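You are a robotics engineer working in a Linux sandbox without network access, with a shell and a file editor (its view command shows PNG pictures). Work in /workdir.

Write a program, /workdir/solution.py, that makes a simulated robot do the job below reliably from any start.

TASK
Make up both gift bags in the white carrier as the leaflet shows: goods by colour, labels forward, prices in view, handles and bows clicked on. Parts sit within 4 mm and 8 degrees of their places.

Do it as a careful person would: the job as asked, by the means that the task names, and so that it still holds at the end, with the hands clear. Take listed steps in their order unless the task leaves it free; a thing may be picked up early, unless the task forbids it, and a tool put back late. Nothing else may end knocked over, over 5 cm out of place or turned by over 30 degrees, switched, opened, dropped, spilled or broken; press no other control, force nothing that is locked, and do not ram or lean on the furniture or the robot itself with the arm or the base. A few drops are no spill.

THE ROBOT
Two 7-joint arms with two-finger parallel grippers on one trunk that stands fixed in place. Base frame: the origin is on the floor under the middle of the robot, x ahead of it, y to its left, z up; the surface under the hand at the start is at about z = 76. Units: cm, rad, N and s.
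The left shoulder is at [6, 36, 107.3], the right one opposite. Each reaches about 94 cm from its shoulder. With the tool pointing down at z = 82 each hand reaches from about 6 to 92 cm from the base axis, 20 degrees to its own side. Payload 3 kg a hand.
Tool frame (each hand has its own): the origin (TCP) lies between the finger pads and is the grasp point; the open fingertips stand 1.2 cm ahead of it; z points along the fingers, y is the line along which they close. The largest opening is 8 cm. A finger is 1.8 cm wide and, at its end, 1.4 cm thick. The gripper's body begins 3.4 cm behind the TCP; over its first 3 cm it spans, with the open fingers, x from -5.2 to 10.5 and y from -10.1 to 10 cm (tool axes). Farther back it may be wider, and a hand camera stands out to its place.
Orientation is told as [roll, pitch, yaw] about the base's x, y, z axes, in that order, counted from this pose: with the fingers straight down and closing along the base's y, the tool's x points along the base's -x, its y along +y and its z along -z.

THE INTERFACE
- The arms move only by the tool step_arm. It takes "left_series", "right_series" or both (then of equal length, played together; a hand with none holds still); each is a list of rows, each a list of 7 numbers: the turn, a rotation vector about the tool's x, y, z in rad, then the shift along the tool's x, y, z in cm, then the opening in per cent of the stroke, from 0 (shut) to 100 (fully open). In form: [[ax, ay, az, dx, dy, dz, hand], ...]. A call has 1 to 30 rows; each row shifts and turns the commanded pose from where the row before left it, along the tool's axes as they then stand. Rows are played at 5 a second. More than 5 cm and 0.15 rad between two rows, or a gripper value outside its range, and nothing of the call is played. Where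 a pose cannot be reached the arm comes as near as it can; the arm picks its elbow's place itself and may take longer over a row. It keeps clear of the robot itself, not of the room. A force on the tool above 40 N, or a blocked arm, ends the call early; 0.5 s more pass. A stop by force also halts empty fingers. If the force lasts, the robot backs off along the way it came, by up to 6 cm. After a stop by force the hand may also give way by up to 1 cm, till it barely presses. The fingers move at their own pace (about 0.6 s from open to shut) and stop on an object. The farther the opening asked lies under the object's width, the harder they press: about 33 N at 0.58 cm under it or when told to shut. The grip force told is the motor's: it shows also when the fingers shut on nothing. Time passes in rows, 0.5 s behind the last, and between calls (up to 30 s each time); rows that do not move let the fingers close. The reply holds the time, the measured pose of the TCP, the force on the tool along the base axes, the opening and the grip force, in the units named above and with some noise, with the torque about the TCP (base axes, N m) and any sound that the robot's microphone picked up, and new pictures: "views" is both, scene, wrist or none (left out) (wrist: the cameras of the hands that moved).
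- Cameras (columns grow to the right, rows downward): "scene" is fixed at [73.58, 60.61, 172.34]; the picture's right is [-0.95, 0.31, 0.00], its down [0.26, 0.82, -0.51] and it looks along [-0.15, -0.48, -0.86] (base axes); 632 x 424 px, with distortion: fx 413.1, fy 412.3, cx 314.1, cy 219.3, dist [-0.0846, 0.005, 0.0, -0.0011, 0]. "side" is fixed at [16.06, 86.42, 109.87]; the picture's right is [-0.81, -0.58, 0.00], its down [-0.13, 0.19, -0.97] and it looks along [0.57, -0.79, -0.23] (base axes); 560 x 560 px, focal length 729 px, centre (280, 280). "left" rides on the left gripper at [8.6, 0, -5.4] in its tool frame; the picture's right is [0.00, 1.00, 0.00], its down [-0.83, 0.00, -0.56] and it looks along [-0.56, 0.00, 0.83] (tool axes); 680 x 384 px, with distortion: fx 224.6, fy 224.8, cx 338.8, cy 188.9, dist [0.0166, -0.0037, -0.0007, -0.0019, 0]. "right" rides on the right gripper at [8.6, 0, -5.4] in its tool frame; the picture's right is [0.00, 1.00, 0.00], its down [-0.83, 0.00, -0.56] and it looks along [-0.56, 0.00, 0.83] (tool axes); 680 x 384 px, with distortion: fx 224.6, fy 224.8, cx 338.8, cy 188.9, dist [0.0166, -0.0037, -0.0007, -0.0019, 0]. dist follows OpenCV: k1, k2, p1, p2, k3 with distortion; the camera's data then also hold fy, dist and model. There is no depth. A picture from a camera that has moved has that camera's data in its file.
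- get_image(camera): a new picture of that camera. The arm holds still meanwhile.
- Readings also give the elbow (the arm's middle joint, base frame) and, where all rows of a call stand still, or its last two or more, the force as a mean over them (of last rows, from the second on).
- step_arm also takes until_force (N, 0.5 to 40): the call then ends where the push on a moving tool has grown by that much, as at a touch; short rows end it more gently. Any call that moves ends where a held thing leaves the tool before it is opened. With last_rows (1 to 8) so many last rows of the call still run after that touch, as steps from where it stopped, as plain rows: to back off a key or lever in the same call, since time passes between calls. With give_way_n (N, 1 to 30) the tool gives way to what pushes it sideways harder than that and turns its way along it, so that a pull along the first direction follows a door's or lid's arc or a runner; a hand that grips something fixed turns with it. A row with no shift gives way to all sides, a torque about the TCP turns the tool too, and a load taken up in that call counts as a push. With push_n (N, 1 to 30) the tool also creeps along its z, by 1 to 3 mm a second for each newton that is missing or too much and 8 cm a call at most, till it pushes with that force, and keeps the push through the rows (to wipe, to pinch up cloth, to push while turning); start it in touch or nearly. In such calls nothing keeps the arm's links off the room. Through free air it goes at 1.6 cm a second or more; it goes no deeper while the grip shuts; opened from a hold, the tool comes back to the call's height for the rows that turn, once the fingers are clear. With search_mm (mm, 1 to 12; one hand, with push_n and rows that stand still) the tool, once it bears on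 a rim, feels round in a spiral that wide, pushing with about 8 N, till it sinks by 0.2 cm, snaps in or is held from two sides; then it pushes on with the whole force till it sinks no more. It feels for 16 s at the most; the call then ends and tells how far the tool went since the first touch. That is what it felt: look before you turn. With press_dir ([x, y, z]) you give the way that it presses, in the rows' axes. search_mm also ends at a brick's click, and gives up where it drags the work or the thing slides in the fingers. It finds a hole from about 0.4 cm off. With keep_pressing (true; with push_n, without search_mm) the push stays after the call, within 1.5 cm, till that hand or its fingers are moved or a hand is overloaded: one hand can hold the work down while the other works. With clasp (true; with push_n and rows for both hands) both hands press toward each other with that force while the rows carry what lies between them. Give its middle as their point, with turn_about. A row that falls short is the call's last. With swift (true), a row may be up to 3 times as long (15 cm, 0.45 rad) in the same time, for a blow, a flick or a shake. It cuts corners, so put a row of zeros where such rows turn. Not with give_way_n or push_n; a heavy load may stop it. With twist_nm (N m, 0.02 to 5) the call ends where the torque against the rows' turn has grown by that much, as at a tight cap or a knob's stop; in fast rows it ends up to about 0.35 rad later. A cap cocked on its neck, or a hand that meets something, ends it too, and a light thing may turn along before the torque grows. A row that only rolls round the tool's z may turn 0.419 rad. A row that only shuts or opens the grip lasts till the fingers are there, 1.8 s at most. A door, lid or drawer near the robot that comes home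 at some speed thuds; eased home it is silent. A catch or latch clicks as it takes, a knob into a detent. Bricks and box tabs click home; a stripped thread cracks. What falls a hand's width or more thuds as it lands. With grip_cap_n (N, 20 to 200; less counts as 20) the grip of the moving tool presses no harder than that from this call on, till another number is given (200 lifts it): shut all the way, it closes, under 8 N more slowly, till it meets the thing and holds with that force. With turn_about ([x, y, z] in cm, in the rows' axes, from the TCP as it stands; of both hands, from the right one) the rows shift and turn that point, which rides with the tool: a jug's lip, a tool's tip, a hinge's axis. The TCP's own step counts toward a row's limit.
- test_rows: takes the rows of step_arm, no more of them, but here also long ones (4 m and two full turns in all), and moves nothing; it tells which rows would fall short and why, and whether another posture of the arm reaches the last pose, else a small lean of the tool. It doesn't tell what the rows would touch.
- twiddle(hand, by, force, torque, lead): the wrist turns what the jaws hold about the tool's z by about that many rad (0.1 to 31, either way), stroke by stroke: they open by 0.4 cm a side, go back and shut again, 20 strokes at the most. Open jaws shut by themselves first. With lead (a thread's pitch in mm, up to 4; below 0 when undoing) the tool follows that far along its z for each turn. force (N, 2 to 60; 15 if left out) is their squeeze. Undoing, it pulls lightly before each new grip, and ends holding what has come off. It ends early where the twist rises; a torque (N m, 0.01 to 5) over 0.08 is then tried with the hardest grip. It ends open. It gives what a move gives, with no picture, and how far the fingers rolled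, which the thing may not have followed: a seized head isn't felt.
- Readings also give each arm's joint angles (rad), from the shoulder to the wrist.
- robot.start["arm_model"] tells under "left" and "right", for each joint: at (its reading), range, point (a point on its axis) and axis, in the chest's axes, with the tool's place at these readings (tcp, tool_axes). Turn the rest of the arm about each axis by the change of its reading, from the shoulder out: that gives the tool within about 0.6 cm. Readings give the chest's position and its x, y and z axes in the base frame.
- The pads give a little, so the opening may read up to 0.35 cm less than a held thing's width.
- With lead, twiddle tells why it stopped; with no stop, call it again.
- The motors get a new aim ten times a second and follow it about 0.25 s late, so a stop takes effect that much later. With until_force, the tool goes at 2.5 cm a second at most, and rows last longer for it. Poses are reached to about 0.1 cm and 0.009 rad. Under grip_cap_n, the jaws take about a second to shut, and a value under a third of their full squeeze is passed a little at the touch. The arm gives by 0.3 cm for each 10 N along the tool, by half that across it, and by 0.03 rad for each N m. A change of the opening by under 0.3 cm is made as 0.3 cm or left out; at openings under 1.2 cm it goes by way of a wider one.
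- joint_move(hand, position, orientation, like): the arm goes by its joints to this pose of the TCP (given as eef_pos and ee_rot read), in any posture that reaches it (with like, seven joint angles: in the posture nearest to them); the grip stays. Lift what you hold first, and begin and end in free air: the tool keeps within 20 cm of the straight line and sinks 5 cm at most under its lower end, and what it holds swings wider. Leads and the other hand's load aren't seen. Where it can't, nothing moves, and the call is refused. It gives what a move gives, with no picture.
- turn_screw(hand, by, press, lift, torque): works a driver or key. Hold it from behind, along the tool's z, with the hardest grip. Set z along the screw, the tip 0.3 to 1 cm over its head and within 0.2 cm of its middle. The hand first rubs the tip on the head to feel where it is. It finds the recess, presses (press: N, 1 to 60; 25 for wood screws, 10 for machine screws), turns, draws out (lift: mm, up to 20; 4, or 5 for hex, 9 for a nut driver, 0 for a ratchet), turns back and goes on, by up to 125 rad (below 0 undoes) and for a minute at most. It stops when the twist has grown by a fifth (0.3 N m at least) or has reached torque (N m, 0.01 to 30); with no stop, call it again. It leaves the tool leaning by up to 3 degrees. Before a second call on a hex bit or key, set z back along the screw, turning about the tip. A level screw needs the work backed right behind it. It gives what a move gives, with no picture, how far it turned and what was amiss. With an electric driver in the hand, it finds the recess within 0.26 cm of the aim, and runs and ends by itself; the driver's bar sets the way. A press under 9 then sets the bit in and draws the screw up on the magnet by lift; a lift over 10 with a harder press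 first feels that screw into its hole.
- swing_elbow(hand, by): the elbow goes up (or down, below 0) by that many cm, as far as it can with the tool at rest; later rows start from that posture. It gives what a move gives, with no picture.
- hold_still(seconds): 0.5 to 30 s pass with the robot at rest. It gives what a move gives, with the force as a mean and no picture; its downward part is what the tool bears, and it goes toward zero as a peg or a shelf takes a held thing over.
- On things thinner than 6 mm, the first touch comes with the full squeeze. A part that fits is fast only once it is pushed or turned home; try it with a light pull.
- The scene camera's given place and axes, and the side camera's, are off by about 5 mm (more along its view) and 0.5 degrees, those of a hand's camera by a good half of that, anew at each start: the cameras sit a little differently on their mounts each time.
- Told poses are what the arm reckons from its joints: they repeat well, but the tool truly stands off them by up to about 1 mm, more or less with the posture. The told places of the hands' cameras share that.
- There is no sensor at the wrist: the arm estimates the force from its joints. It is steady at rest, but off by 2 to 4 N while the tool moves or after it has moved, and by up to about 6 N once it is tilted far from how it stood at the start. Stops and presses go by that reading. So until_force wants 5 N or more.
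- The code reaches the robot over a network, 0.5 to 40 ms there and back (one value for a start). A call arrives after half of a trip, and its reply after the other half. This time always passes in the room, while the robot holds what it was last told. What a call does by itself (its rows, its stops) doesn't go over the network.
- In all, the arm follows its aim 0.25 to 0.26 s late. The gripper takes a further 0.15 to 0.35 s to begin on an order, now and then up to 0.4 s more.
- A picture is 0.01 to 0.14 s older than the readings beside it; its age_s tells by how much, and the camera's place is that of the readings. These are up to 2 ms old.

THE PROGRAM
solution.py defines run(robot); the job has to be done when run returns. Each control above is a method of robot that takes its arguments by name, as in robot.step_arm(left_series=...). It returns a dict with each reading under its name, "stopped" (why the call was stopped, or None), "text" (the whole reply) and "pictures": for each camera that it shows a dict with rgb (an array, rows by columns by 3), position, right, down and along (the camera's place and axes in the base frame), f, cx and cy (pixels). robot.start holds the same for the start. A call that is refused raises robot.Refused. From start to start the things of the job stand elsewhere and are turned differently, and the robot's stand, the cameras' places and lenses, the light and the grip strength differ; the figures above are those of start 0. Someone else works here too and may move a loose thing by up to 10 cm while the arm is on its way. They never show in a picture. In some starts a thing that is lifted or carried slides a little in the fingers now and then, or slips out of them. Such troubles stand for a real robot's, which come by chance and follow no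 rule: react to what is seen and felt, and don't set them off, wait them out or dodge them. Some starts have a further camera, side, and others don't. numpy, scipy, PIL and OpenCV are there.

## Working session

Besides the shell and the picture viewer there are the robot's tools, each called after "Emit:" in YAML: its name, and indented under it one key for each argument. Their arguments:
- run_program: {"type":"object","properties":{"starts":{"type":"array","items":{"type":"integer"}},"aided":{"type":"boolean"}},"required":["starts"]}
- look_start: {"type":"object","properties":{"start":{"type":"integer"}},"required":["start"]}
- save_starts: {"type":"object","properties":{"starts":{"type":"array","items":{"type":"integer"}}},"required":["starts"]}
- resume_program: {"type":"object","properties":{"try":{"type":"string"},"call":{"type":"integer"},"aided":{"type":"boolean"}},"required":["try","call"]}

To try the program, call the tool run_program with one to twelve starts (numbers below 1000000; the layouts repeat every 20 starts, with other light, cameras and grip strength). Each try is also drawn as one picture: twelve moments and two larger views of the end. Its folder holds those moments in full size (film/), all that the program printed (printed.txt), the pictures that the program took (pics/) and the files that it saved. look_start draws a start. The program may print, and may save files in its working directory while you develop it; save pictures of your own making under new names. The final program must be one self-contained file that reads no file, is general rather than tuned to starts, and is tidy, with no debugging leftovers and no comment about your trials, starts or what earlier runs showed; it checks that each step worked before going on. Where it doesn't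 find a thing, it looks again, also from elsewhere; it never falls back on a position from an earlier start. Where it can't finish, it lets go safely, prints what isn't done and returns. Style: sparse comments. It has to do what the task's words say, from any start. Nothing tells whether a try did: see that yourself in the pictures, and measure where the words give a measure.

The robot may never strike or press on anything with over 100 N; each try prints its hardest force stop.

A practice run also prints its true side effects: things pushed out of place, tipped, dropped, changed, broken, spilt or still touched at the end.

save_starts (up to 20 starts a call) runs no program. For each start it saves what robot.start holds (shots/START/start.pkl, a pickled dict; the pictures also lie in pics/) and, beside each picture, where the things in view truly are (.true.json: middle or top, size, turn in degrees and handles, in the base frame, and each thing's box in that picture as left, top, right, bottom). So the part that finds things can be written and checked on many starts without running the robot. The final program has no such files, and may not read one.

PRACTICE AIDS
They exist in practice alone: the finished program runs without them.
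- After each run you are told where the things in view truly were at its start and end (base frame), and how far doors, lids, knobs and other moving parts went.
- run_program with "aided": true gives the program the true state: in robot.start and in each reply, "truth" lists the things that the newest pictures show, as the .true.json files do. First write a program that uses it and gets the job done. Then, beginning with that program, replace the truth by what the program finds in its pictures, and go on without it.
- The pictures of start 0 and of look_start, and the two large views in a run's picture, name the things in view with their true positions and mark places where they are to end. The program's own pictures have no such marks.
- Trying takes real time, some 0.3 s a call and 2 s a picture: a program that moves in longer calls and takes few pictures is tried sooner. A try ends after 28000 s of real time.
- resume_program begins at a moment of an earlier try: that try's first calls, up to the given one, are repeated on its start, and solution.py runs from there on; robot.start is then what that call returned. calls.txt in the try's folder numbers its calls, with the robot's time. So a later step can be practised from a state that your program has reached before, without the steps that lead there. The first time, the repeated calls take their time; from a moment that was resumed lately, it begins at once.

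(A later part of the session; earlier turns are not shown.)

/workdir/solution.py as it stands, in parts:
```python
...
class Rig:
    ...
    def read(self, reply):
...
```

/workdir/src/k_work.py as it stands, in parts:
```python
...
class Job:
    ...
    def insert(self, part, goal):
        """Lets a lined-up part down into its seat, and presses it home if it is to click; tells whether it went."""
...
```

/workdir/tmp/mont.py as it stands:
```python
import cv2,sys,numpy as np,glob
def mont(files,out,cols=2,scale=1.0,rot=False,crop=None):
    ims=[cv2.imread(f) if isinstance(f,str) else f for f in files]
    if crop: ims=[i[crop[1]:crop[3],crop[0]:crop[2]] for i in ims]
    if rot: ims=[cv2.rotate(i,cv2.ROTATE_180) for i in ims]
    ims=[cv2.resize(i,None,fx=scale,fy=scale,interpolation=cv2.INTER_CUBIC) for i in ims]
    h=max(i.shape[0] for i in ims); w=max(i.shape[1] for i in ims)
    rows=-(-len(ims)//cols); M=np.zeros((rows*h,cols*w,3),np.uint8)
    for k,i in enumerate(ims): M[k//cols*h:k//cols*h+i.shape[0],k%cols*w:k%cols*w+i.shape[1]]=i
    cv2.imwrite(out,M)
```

```bash
cd /workdir && cmp solution.py tmp/solution_047.py && echo same; wc -l solution.py; grep -nE "open\(|imwrite|imread|pickle|truth|np\.save|np\.load|os\.|sys\.|DEBUG|debug|trial|TODO|XXX|start [0-9]|run0" solution.py | head -30; echo ---; grep -nE "^(import|from) " solution.py; echo ---; grep -n "#" solution.py | head -100; echo ---; grep -n "print(" solution.py; python -m pyflakes solution.py 2>&1 | head
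```

```text
same
2464 solution.py
822:    trial = Thing(thing.kind, thing.colour, pose)
823:    belief = Belief(trial, frame(trial.middle), spread)
824:    near = [t for t in others if np.linalg.norm(t.middle - trial.middle) < t.shape.radius + 22]
1911:    def trial(spread, start, reach):
1917:        return trial(spread, thing.pose, 8)
1919:    stayed, rivals = trial(spread, thing.pose, 8), [trial(wide if held else SHIFTED, thing.pose, 20)]
1922:            rivals += [trial(SLIPPED, T, 14) for T in poses]
1924:        rivals += [trial(TUMBLED, thing.pose @ shift(0, 0, 1.5) @ turn(EX, -a) @ shift(0, 0, -1.5), 14) for a in (20, 35)]
1926:    return trial(spread, best.pose, 8) if best.score > stayed.score + 0.08 and best.support > stayed.support else stayed
---
1:import base64
2:import itertools
3:import zlib
4:from collections import namedtuple
5:from contextlib import contextmanager, suppress
6:from functools import lru_cache
8:import cv2
9:import numpy as np
10:from scipy.ndimage import map_coordinates
11:from scipy.optimize import least_squares
12:from scipy.sparse.csgraph import dijkstra
13:from scipy.spatial import ConvexHull, cKDTree
14:from scipy.spatial.transform import Rotation
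---
22:# ---------------------------------------------------------------- frames
85:# ---------------------------------------------------------------- arm kinematics
147:# ---------------------------------------------------------------- shapes
347:# Small PNG pictures: the printed patterns, and the corners of the bow's nine lobes.
351:        "GH`bqC{C9eMbwqkYj1twa(X@I{H;L@VZhMm2Px2;!|2WJr~P$<SC2zzIf!DzeX3Ia_tb{2e<KNB#rw9gTW5J8Du7g&3t{V*G4=nh<F$f`Wy1H-099v2V"
352:        "%_Xuc<Wb6!=7lT#|c6)JPafWmu69Z1l=)(BCpqBr*w=gh7gDa9}SM!jf?Ye?F9%+-59vk<b=Z-4qKAD7i>PF6>hEhrw;D34+q1Iz;>7Ar~qfYYU(mMGX"
353:        "iwb<7983(-|R2-_9&NOYs75#0)M%Y>}Bnysp+RYMg!O(?~3mGFrY^|Hals(?$1=S|2L!+$wCl|DRUnT1gOE@Efm6g<5C&muc&@@?A&)&dT{<S>K5fJdJ"
354:        "!z()awCLdsy8J5NNP9l+|JY7?s@Ll)7^2l={*%wXwqWK5-0zfsgRs#uUzW@LL07*qoM6N<$f&",
356:        "iBL{Q4GJ0x0000DNk~Le0000$0001B2mk;80En(DGynhrZ%IT!R9M69SlhD0AP96#{{NHRs)*)dOl&)6PG{i7Xkax2WYswnTn}wuQ3lusP=-_Md4+W+!"
357:        "MSx{O6c_14{XJE?5Hhwtqbj;X)kRBL1v0t`9ZXidU@*H*Dn{%YK!z<J#zBb(Z$tns{(xSH{NK{V&BBX#AJ4_eZ1MOBNT$U4j>m8*WH%={XSk+gN$=31k"
363:        "#Fg<+zT^6td$^2)D~qkcmK(TM$xubwD_l>NQq@rBPE6xGnd-_qVZm1)!oFz#KgqJ<n25TQ@!hZ2&xyQLAj=&WH<@~!Ny+_157;d3g)|3D<Y(58)_@oj`"
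364:        "ui>$AtoN%E9z_V^aU6Dq8wO@o7;neiSNWc#oTvF84XMaS{|RJ0z}H9y@e+<K%sdh$rR9xw_-TcHVu#oy{DD!cp1;H3))qh3`2?pTolBWl3T3eE2W}MHG"
366:        "FV{qn}fMn%8O9{8Z%}bf#_g9px&TL=p&oXmviE+d)PLPR-$s5uvj_cWe$A#M9Hi3?kZA~`NJj!Q~I;^0Nq|S<#tZqD-bkE+{!;Q?IafZ>M_RZ^)X5YM?"
371:        "@hw7J8*h>X*#Qx2RbdLo3fS^4&ciXeSfHv6*;_84Q>wgcI4ENHNR+Cs4T&;0O$HlZ6D1XmPrk(h(Ac6+q;_=P%DmRMlpZY&XkYm(6%hP<BnoW+X_*a{^"
372:        "V#DGe}LAQ4t>=TgRtd?HpX4-P6|VBNBM3FUb(DV+HU6qYj_{asuQCBuIqd<JJ(=?+|rk725Yr;@heSuQ7o=0VCVClMzDK4J!*(hgQdQ4`J!GF!a+q1s4"
373:        "I?aNuTisE3j-O7I<z7OE#qkNmvSb2Ylbpct3qp4n)g#sBQ8{cU=3UoY_t=cD~o4)gkr}UlIpV|XVg|T222GEHB0000<MNUMnLSTX",
375:        "iBL{Q4GJ0x0000DNk~Le0000m0000s2mk;80HiQQMgRZ+tVu*cR7l6|R$C5$FbJc#`(L@vSDfHx`0yFGn25G35K|O++(O>wfpEE_0S_?%i?@&>%3*StI"
376:        ")7yAVba{HBrohKrJ5qxC5^UKdAh=r2>d_|ml5!H=_lMoNXBvxZ7LCMyM{SME6(d}yG&_==Q@4z1(ShQU@6aY+KToJ8wd<5Fzgzpfo#m-r3UW52C7A`j2"
380:        "Ng}D*7~cA8=7i?On~Yq)|y-k8WqkLpjQ>guGi|)g#vS{UOb^-J5z`O1?8jF1joS?>J{2e$*8hq&%L*-vmDSCjNOm7h=UKuTLr*F+OG+J()3@_$X7<<Jg"
381:        "b?G@8N5@B}9;@KGJ0BS{N!VRuYEHz^B`c$5Y`eEop4#axOQ$L)<9IaP?LwCyTOVxjOasoDLz#lQt6#93Gt4qWb1>ZphZ%2T53VbU!zFF|Jf_(#BC^J}="
382:        "(s-bnB=aMj&a;Nkn9HRb3k0X&<U#JPm)wrLp~x4O+KkuIR5P)mJ%03<3G-8Sjw6umZKahz8NpCimU`Uuz?zv02Xu`^zM2Ek{r_61k8mutph85RHl002o"
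385:        "iBL{Q4GJ0x0000DNk~Le0001F0000$2mk;80LiqCr~m*0)=5M`R9M61SP7EcAPl4#{{Lim%q=cQFh^A?u3dvYSVDITSo8hs1>Sei4<HSUx%`X!4&&e6_"
388:        "F2BbPD^mdVQhe3c>?iiIh`$h1#t>jhKJ8nnfJ88Q=Tudt6GDm3Y1x#$Wk@&Y$CAakIP8Msfm>%>{-ZnlX&p-`7>^>H$H)rnB(BV)Y@r^Nz)+lEQ*#EBY"
389:        "@A|911TSxFoeGI6xv=R%%QnLvvA}_H+%qlE2F#?;qXiB|GOeiS#JoX)mGheZVICSw2JtNk%lC{fGIT%So!E*rRu2N$I2`G4A3$kE9c&-mP3N(o&EF1_H"
390:        "+-@cd+%g6@F6I-gd+1ya(8@BCaizL1Kq6Mju$Q~cuHj|z{2C;}@0%dm{&p~U&lBi7b(8*bpBW6}+Qx=FNm!wY4WwCvDK-PR`~R#ie$WWazQvLjkt<pfI"
391:        "1Z!c$XP0T)FNaq(R>=JIS#SJ%WfF~0^aGrbK0dCFqNK*-SE=>goS!ZmT7!Y6HxKa)@hND<XSc{GzB2@Bx0RXbLqHBN(>SowaHjCLc_x^FezsW=DH|BLE"
392:        "p*w#(>p3oYH*@%~|I_$t9v6%02B!LaqvJd$Ks3FxgG=6`(O(J<7F>cOzDJyJPGIv1|m2s>NmtmGOWeyAX<=Z#M<$mB(4X-#5YbAV_G|M|zXa4<~WL?as"
395:        "iBL{Q4GJ0x0000DNk~Le0001t0000F2mk;8027aRlmGw#?MXyIR7l6oRnZcJAP985`~OeAJu^uW$hn7Ztf@(Y-35}6(>}+$T--qjnwV|W+*by)5o`|}*"
396:        "UIrSih&Y=?nDp0d^4XBhZU+u5fTSaDTR-nsoNlA$Ez7ZWDIIhJoNWlEae1{#>@cKS(Ws;xI(le(#+Z1f?kB1i3Zw#d)9&sd`ZsC)xbauCz8wgc%T#2@S"
397:        "%0VQVh-DY@(B74iW~Eh0wUBhfdLc+o#!U5EZd1G#Pf)HpFV@EyxSeu3sbthJJ7>vOqj49Eth=%xha44<Oeek>uXiSWuOr$4yF8e+Tz-wh!Xxk1x7XU?<"
401:        "}?=e9~3hw0(tKP2QTx;RPyxyJJ>B82>=2a66pT%2h2AP*#au`N7~2#{lZ7&*fSX+?f^6{;=E7p>`MaI@Hqko2`fm({R;jE8T%vrJ`(`V{|fj@BM24)JM"
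402:        "-SZH%2%H3eqJG_#nLsMzioMC;UkBy9+`>;sYWUFycV&6an%n>fzzrGU+2o(@p{Q<SNxD7Ya8XzT-_1EZ-*@%K88#*&`<ZCff@;DAOVB13(=h>lzW?Bt+"
405:        "`v&4FFuD*3<nPu2=k4rI>?9HWvLWTu0ssK;9X0{f?f*K^-X<UI^%bfB`tAh#_XpavD#iOCF6Orc0lVMV2sO4m)Cm6fs`2>u=`hb|CE&G*T<d!P0000<M"
414:# ---------------------------------------------------------------- the hand and the parts
415:# A part's frame has x to its right, y to its back and z up, from the middle of its foot.
573:# ---------------------------------------------------------------- pictures
640:# ---------------------------------------------------------------- fitting shapes to pictures
745:# ---------------------------------------------------------------- calibrating a hand camera on the scene itself
797:# ---------------------------------------------------------------- finding things anywhere on the table
1057:# ---------------------------------------------------------------- moving the arms
1369:# ---------------------------------------------------------------- ways to hold each part
1371:# What a grasp is good for: to seat the part, to carry it and hand it over, to do so after a fall, or only to lay it elsewhere.
1373:# The tool's frame in the part's, the width held, the opening to come with, a cost and the use.
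1475:        # A narrower nip has one finger in the notch beside the clip, where the bow would jam on it.
1521:# ---------------------------------------------------------------- planning a part's way to its seat
1523:# Where each part sits in its host; how high it is lifted from the table, and how high above its seat it is lined up.
1526:        "bow": upright(0, 0, 15.2, -1.5)}  # A squeezed bow's outline is turned a little against its clip.
1530:# How far each part may be tipped forward to stay put on the table.
1532:# The room that the bags will take up in the carrier.
1535:# What to do next with a part held so: "seat" it, "rest" it at a pose, "pass" it at a pose to the other hand's grasp,
1536:# or "drag" it to a pose.
1738:# ---------------------------------------------------------------- choosing where to look from
1740:# Eye, target and roll of the left camera's first round of the table; the right one's is its mirror image.
1868:# ---------------------------------------------------------------- keeping track of things
1870:# How far (cm, degrees) a thing may be off, along and about the table's axes, or the tool's if it is held.
1874:# The outline of a held pouf tells less about how it is turned than the fingers do.
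1876:# The least share of its edges that pictures bear out for a thing that is where it is thought to be.
2003:# ---------------------------------------------------------------- handling the parts
2005:# How high above its seat a part meets the rim that it has to pass.
2099:            # The force reading is rough, so a touch counts only if it comes twice.
2401:# ---------------------------------------------------------------- the job
---
2382:                print(trouble)
2459:        print(trouble)
2464:    print("Both bags are made up." if todo and not undone else "Not done: " + (", ".join(undone) or "both bags"))
python3.13: No module named pyflakes
```

```bash
cd /workdir && python - <<'EOF'
import sys,glob,cv2
sys.path.insert(0,'tmp')
from mont import mont
ds=sorted(glob.glob('runs/047_start*'))
for part,sel in enumerate((ds[:6],ds[6:])):
    ims=[]
    for d in sel:
        fs=sorted(glob.glob(d+'/film/*.png'))
        for f in (fs[0],fs[-1]):
            im=cv2.imread(f); cv2.putText(im,d[-3:]+' '+f.split('/')[-1],(5,20),0,0.7,(0,0,255),2); ims.append(im)
    print(ims[0].shape)
    mont(ims,f'tmp/end047_{part}.png',cols=4,scale=0.75)
EOF
```

```text
(400, 640, 3)
(400, 640, 3)
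```

View /workdir/tmp/end047_0.png

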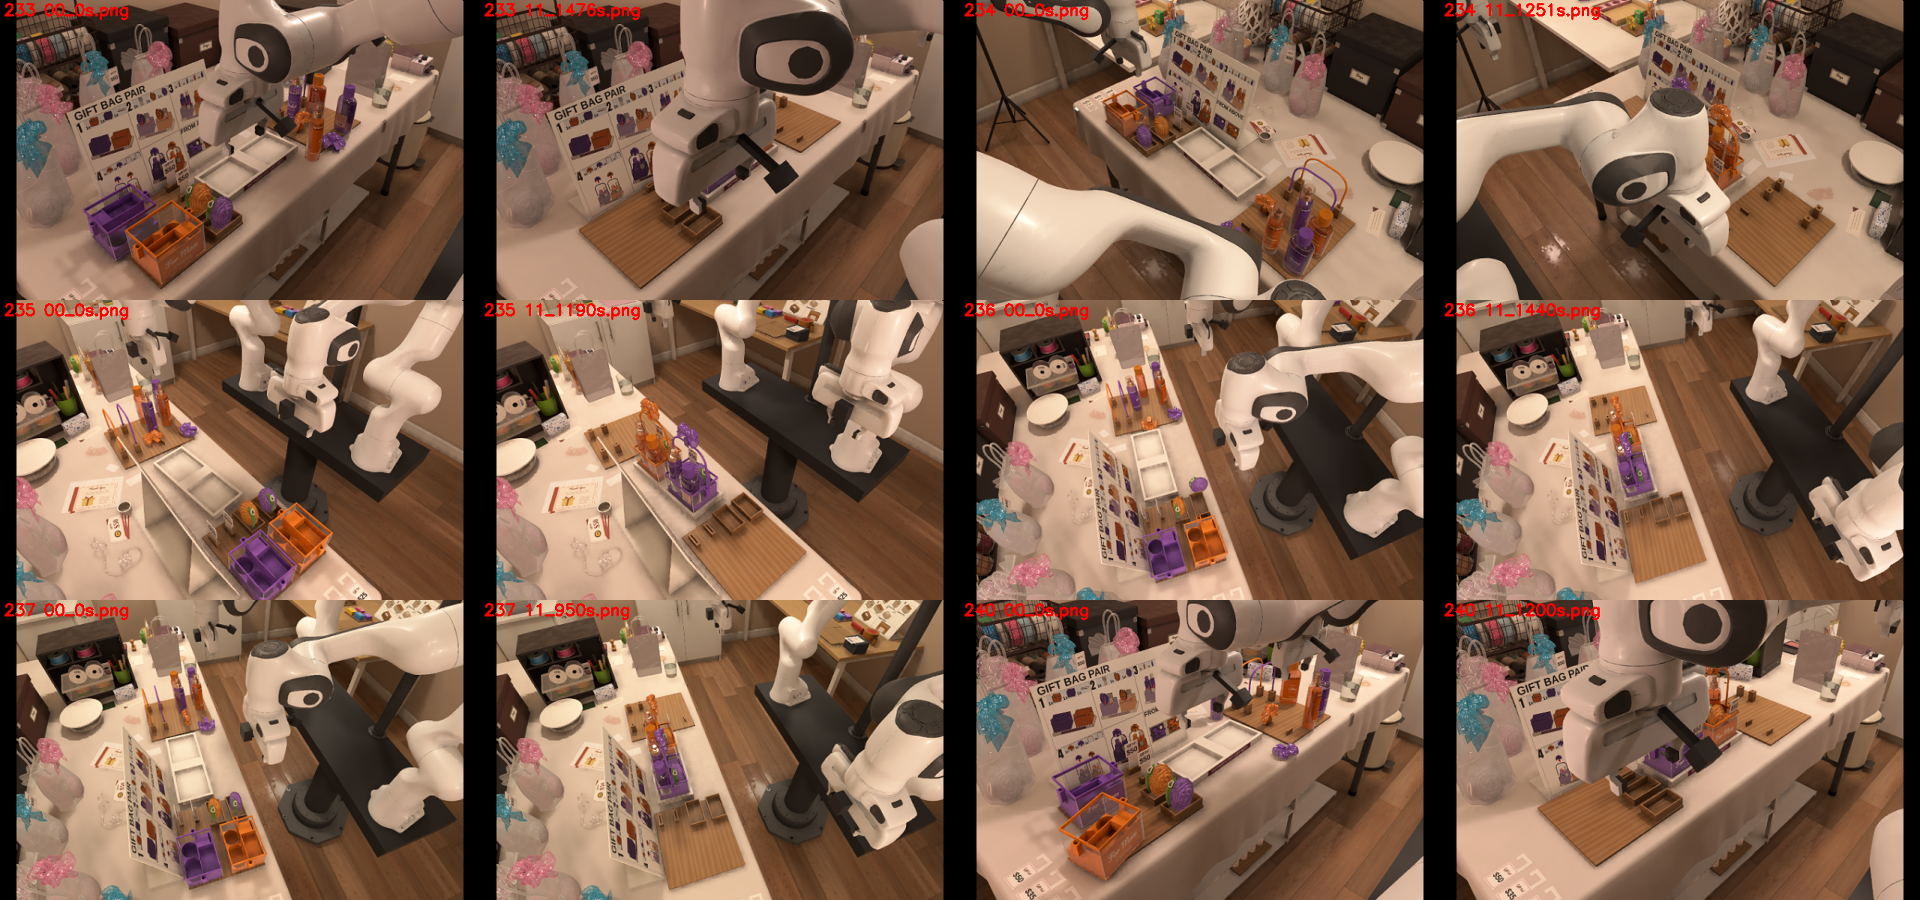

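View /workdir/tmp/end047_1.png

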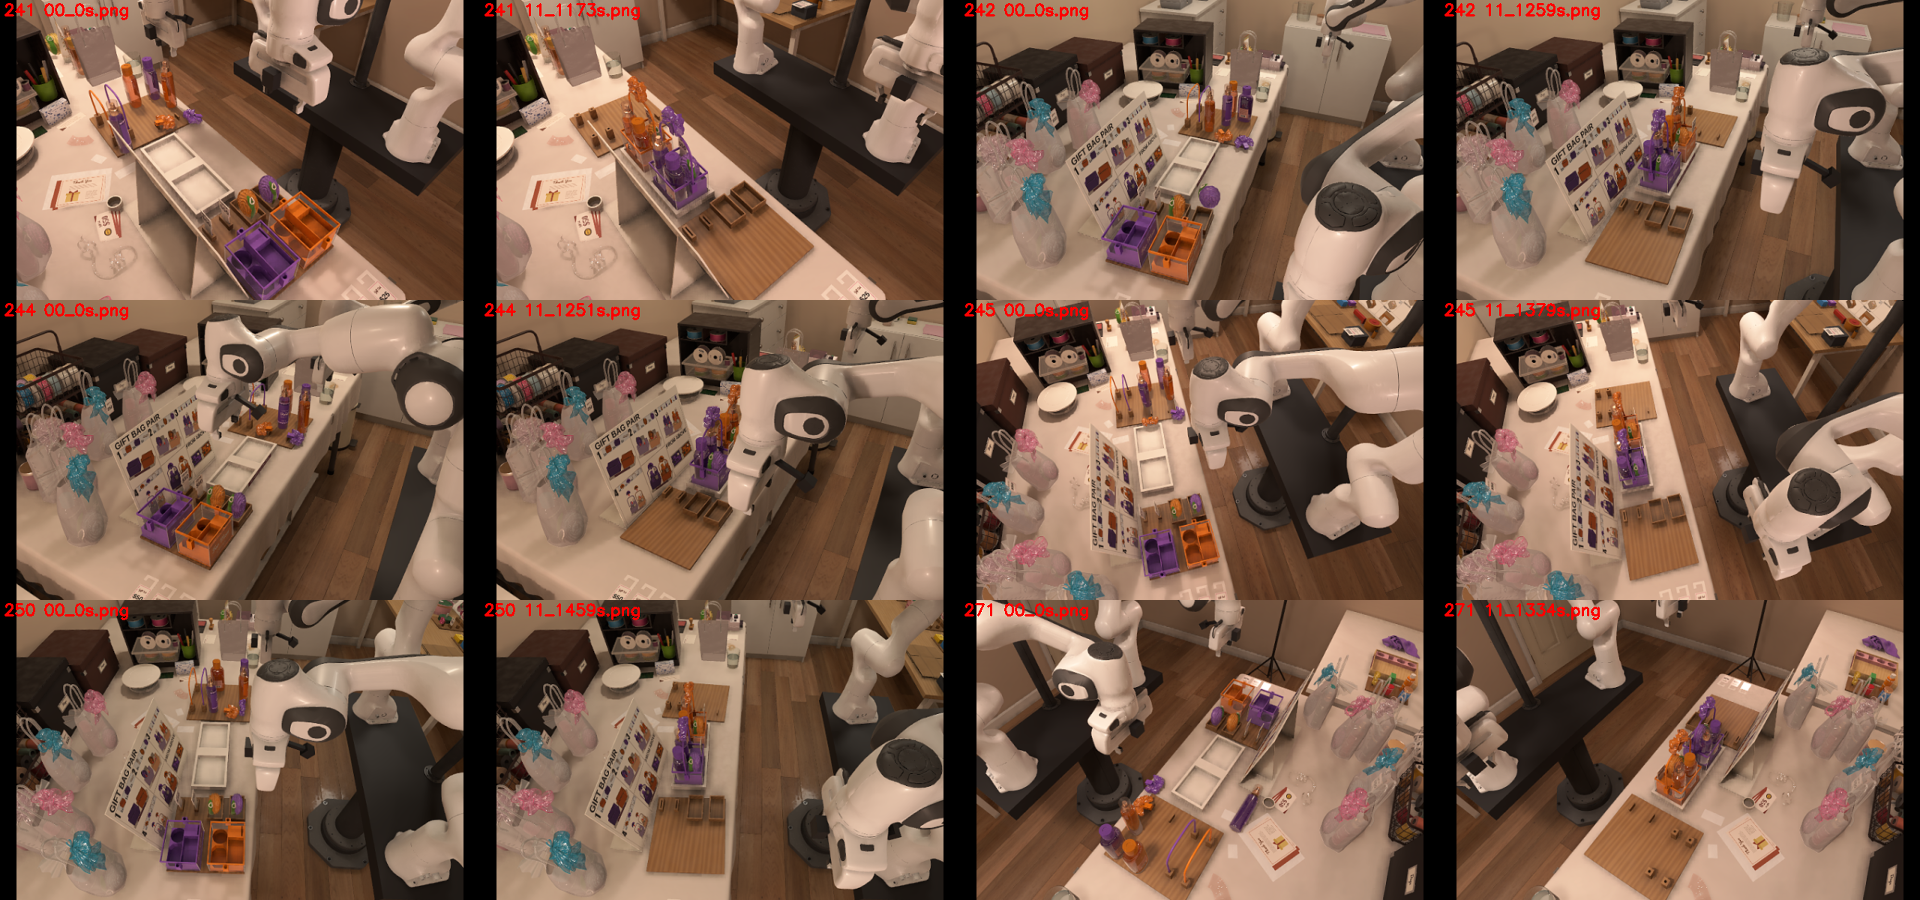

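```bash
cd /workdir && for d in runs/047_start*; do echo "== $d"; cmp $d/solution.py solution.py; cat $d/printed.txt; done; sed -n 2365,2464p solution.py
```

```text
== runs/047_start233
stopped in row 6 (left hand): the held thing left the tool; the commanded pose is now the measured one
the purple bow slipped out of the hand
Both bags are made up.
== runs/047_start234
Both bags are made up.
== runs/047_start235
Both bags are made up.
== runs/047_start236
no free way for the left hand
Both bags are made up.
== runs/047_start237
Both bags are made up.
== runs/047_start240
the purple tote is not where it was
Both bags are made up.
== runs/047_start241
Both bags are made up.
== runs/047_start242
the flag did not go in
Both bags are made up.
== runs/047_start244
Both bags are made up.
== runs/047_start245
the orange bow could not be taken
Both bags are made up.
== runs/047_start250
the orange bow slipped out of the hand
the orange bow could not be taken
Both bags are made up.
== runs/047_start271
the purple mist is not where it was
Both bags are made up.
                if part.holder and setbacks:
                    self.rig.play(part.holder, [], 3)
                    self.still_held(part.holder)
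                if astray is part and host and part.adrift and self.dropped_in(part, host, seat, self.rig.clicks > clicks):
                    astray = None
                if astray and not astray.holder:
                    fell = astray.adrift and astray.kind in BOTTLES
                    self.seek(astray)
                    if fell and not standing(astray.pose) and self.jolted(astray):
                        break
                astray = None
                if part.placed if host else not (part.holder or awkward(self.rig, part)):
                    return
                if host and host.kind != "carrier" and not host.placed:
                    break
                self.advance(part, host, seat)
            except Trouble as trouble:
                print(trouble)
                astray, setbacks = getattr(trouble, "thing", None), setbacks + 1
                if part.pose is None or host and host.pose is None or setbacks > SETBACKS:
                    break
        if part.holder:
            self.put_down(part)

    def put_down(self, part):
        """Frees the hand: at a bare place, or where the part came from, or else on whatever lies below."""
        rig, arm, step = self.rig, part.holder, plan(self.rig, part, None)
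        with suppress(Trouble):
            self.rest(part, step.pose if step else part.origin, careful=False)
        if arm.load:
            for _ in range(2):
                rig.slide(arm, moved(arm.aim, (0, 0, TABLE - dots(part)[:, 2].min() - 1)), 2.5, until_force=6)
            self.let_go(arm)
        part.adrift = True


# ---------------------------------------------------------------- the job

Task = namedtuple("Task", "stage parts host seat")


def tasks(rig, named):
    """What the leaflet shows, in its order: for each seat the parts that will do, and the thing that it is in."""
    left, right = colours_shown(named["leaflet"], rig.overview)
    found = [Task(1, [named[f"{colour} tote"]], named["carrier"], pocket)
             for colour, pocket in ((right, POCKETS[1]), (left, POCKETS[0]))]
    order = [(2, kind, colour) for colour in (right, left) for kind in ("flag", "pouf")]
    order += [(stage, kind, colour) for stage, kind in ((3, "gel"), (3, "mist"), (4, "handle"), (5, "bow"))
              for colour in (left, right)]
    for stage, kind, colour in order:
        parts = [t for t in rig.things if t.kind == kind and t.colour in (None, colour)]
        found.append(Task(stage, parts, named[f"{colour} {'handle' if kind == 'bow' else 'tote'}"], SEAT[kind]))
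    return found


def is_done(task):
    return any(part.host is task.host and part.placed for part in task.parts)


def is_ready(task):
    return task.host.pose is not None and (task.host.placed or task.stage == 1)


def handiest(rig, task):
    def cost(part):
        step = part.pose is not None and plan(rig, part, task.host.pose @ task.seat)
        return step.cost if step else np.inf
    free = [part for part in task.parts if part.host is task.host] or [part for part in task.parts if not part.placed]
    return min(free, key=cost) if len(free) > 1 else free[0]


def work(rig, todo):
    job, tries = Job(rig), np.zeros(len(todo))
    for part in rig.known():
        if part.pose is not None and awkward(rig, part):
            job.install(part)
    while True:
        due = [i for i, task in enumerate(todo) if tries[i] < 3 and is_ready(task) and not is_done(task)]
        if not due:
            return
        i = min(due, key=lambda i: (todo[i].stage, tries[i]))
        tries[i] += 1
        job.install(handiest(rig, todo[i]), todo[i].host, todo[i].seat)


def run(robot):
    rig, todo = Rig(robot), []
    try:
        take_stock(rig)
        named = {t.name: t for t in rig.things}
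        rig.must(named["leaflet"].pose is None and "the leaflet was not found")
        todo = tasks(rig, named)
        work(rig, todo)
    except Trouble as trouble:
        print(trouble)
    with suppress(Trouble):
        rig.withdraw()
    undone = [f"{task.parts[0].name} onto {task.host.name}" for task in todo if not is_done(task)]
    undone += [f"the {thing.name} sits askew" for thing in rig.things if thing.placed and thing.askew]
    print("Both bags are made up." if todo and not undone else "Not done: " + (", ".join(undone) or "both bags"))
```

```bash
cd /workdir && python - <<'EOF'
import ast,collections
src=open('solution.py').read(); t=ast.parse(src)
uses=collections.Counter()
for n in ast.walk(t):
    if isinstance(n,ast.Name) and isinstance(n.ctx,ast.Load): uses[n.id]+=1
    if isinstance(n,ast.Attribute) and isinstance(n.ctx,ast.Load): uses[n.attr]+=1
for n in ast.walk(t):
    if isinstance(n,(ast.FunctionDef,ast.ClassDef)) and not uses[n.name] and not n.name.startswith('__'): print('unused def',n.name,n.lineno)
for n in t.body:
    if isinstance(n,ast.Assign):
        for x in ast.walk(n):
            if isinstance(x,ast.Name) and isinstance(x.ctx,ast.Store) and not uses[x.id]: print('unused const',x.id,n.lineno)
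    if isinstance(n,(ast.Import,ast.ImportFrom)):
        for a in n.names:
            if not uses[(a.asname or a.name).split('.')[0]]: print('unused import',a.name)
EOF
```

```text
unused def run 2450
unused import zlib
```

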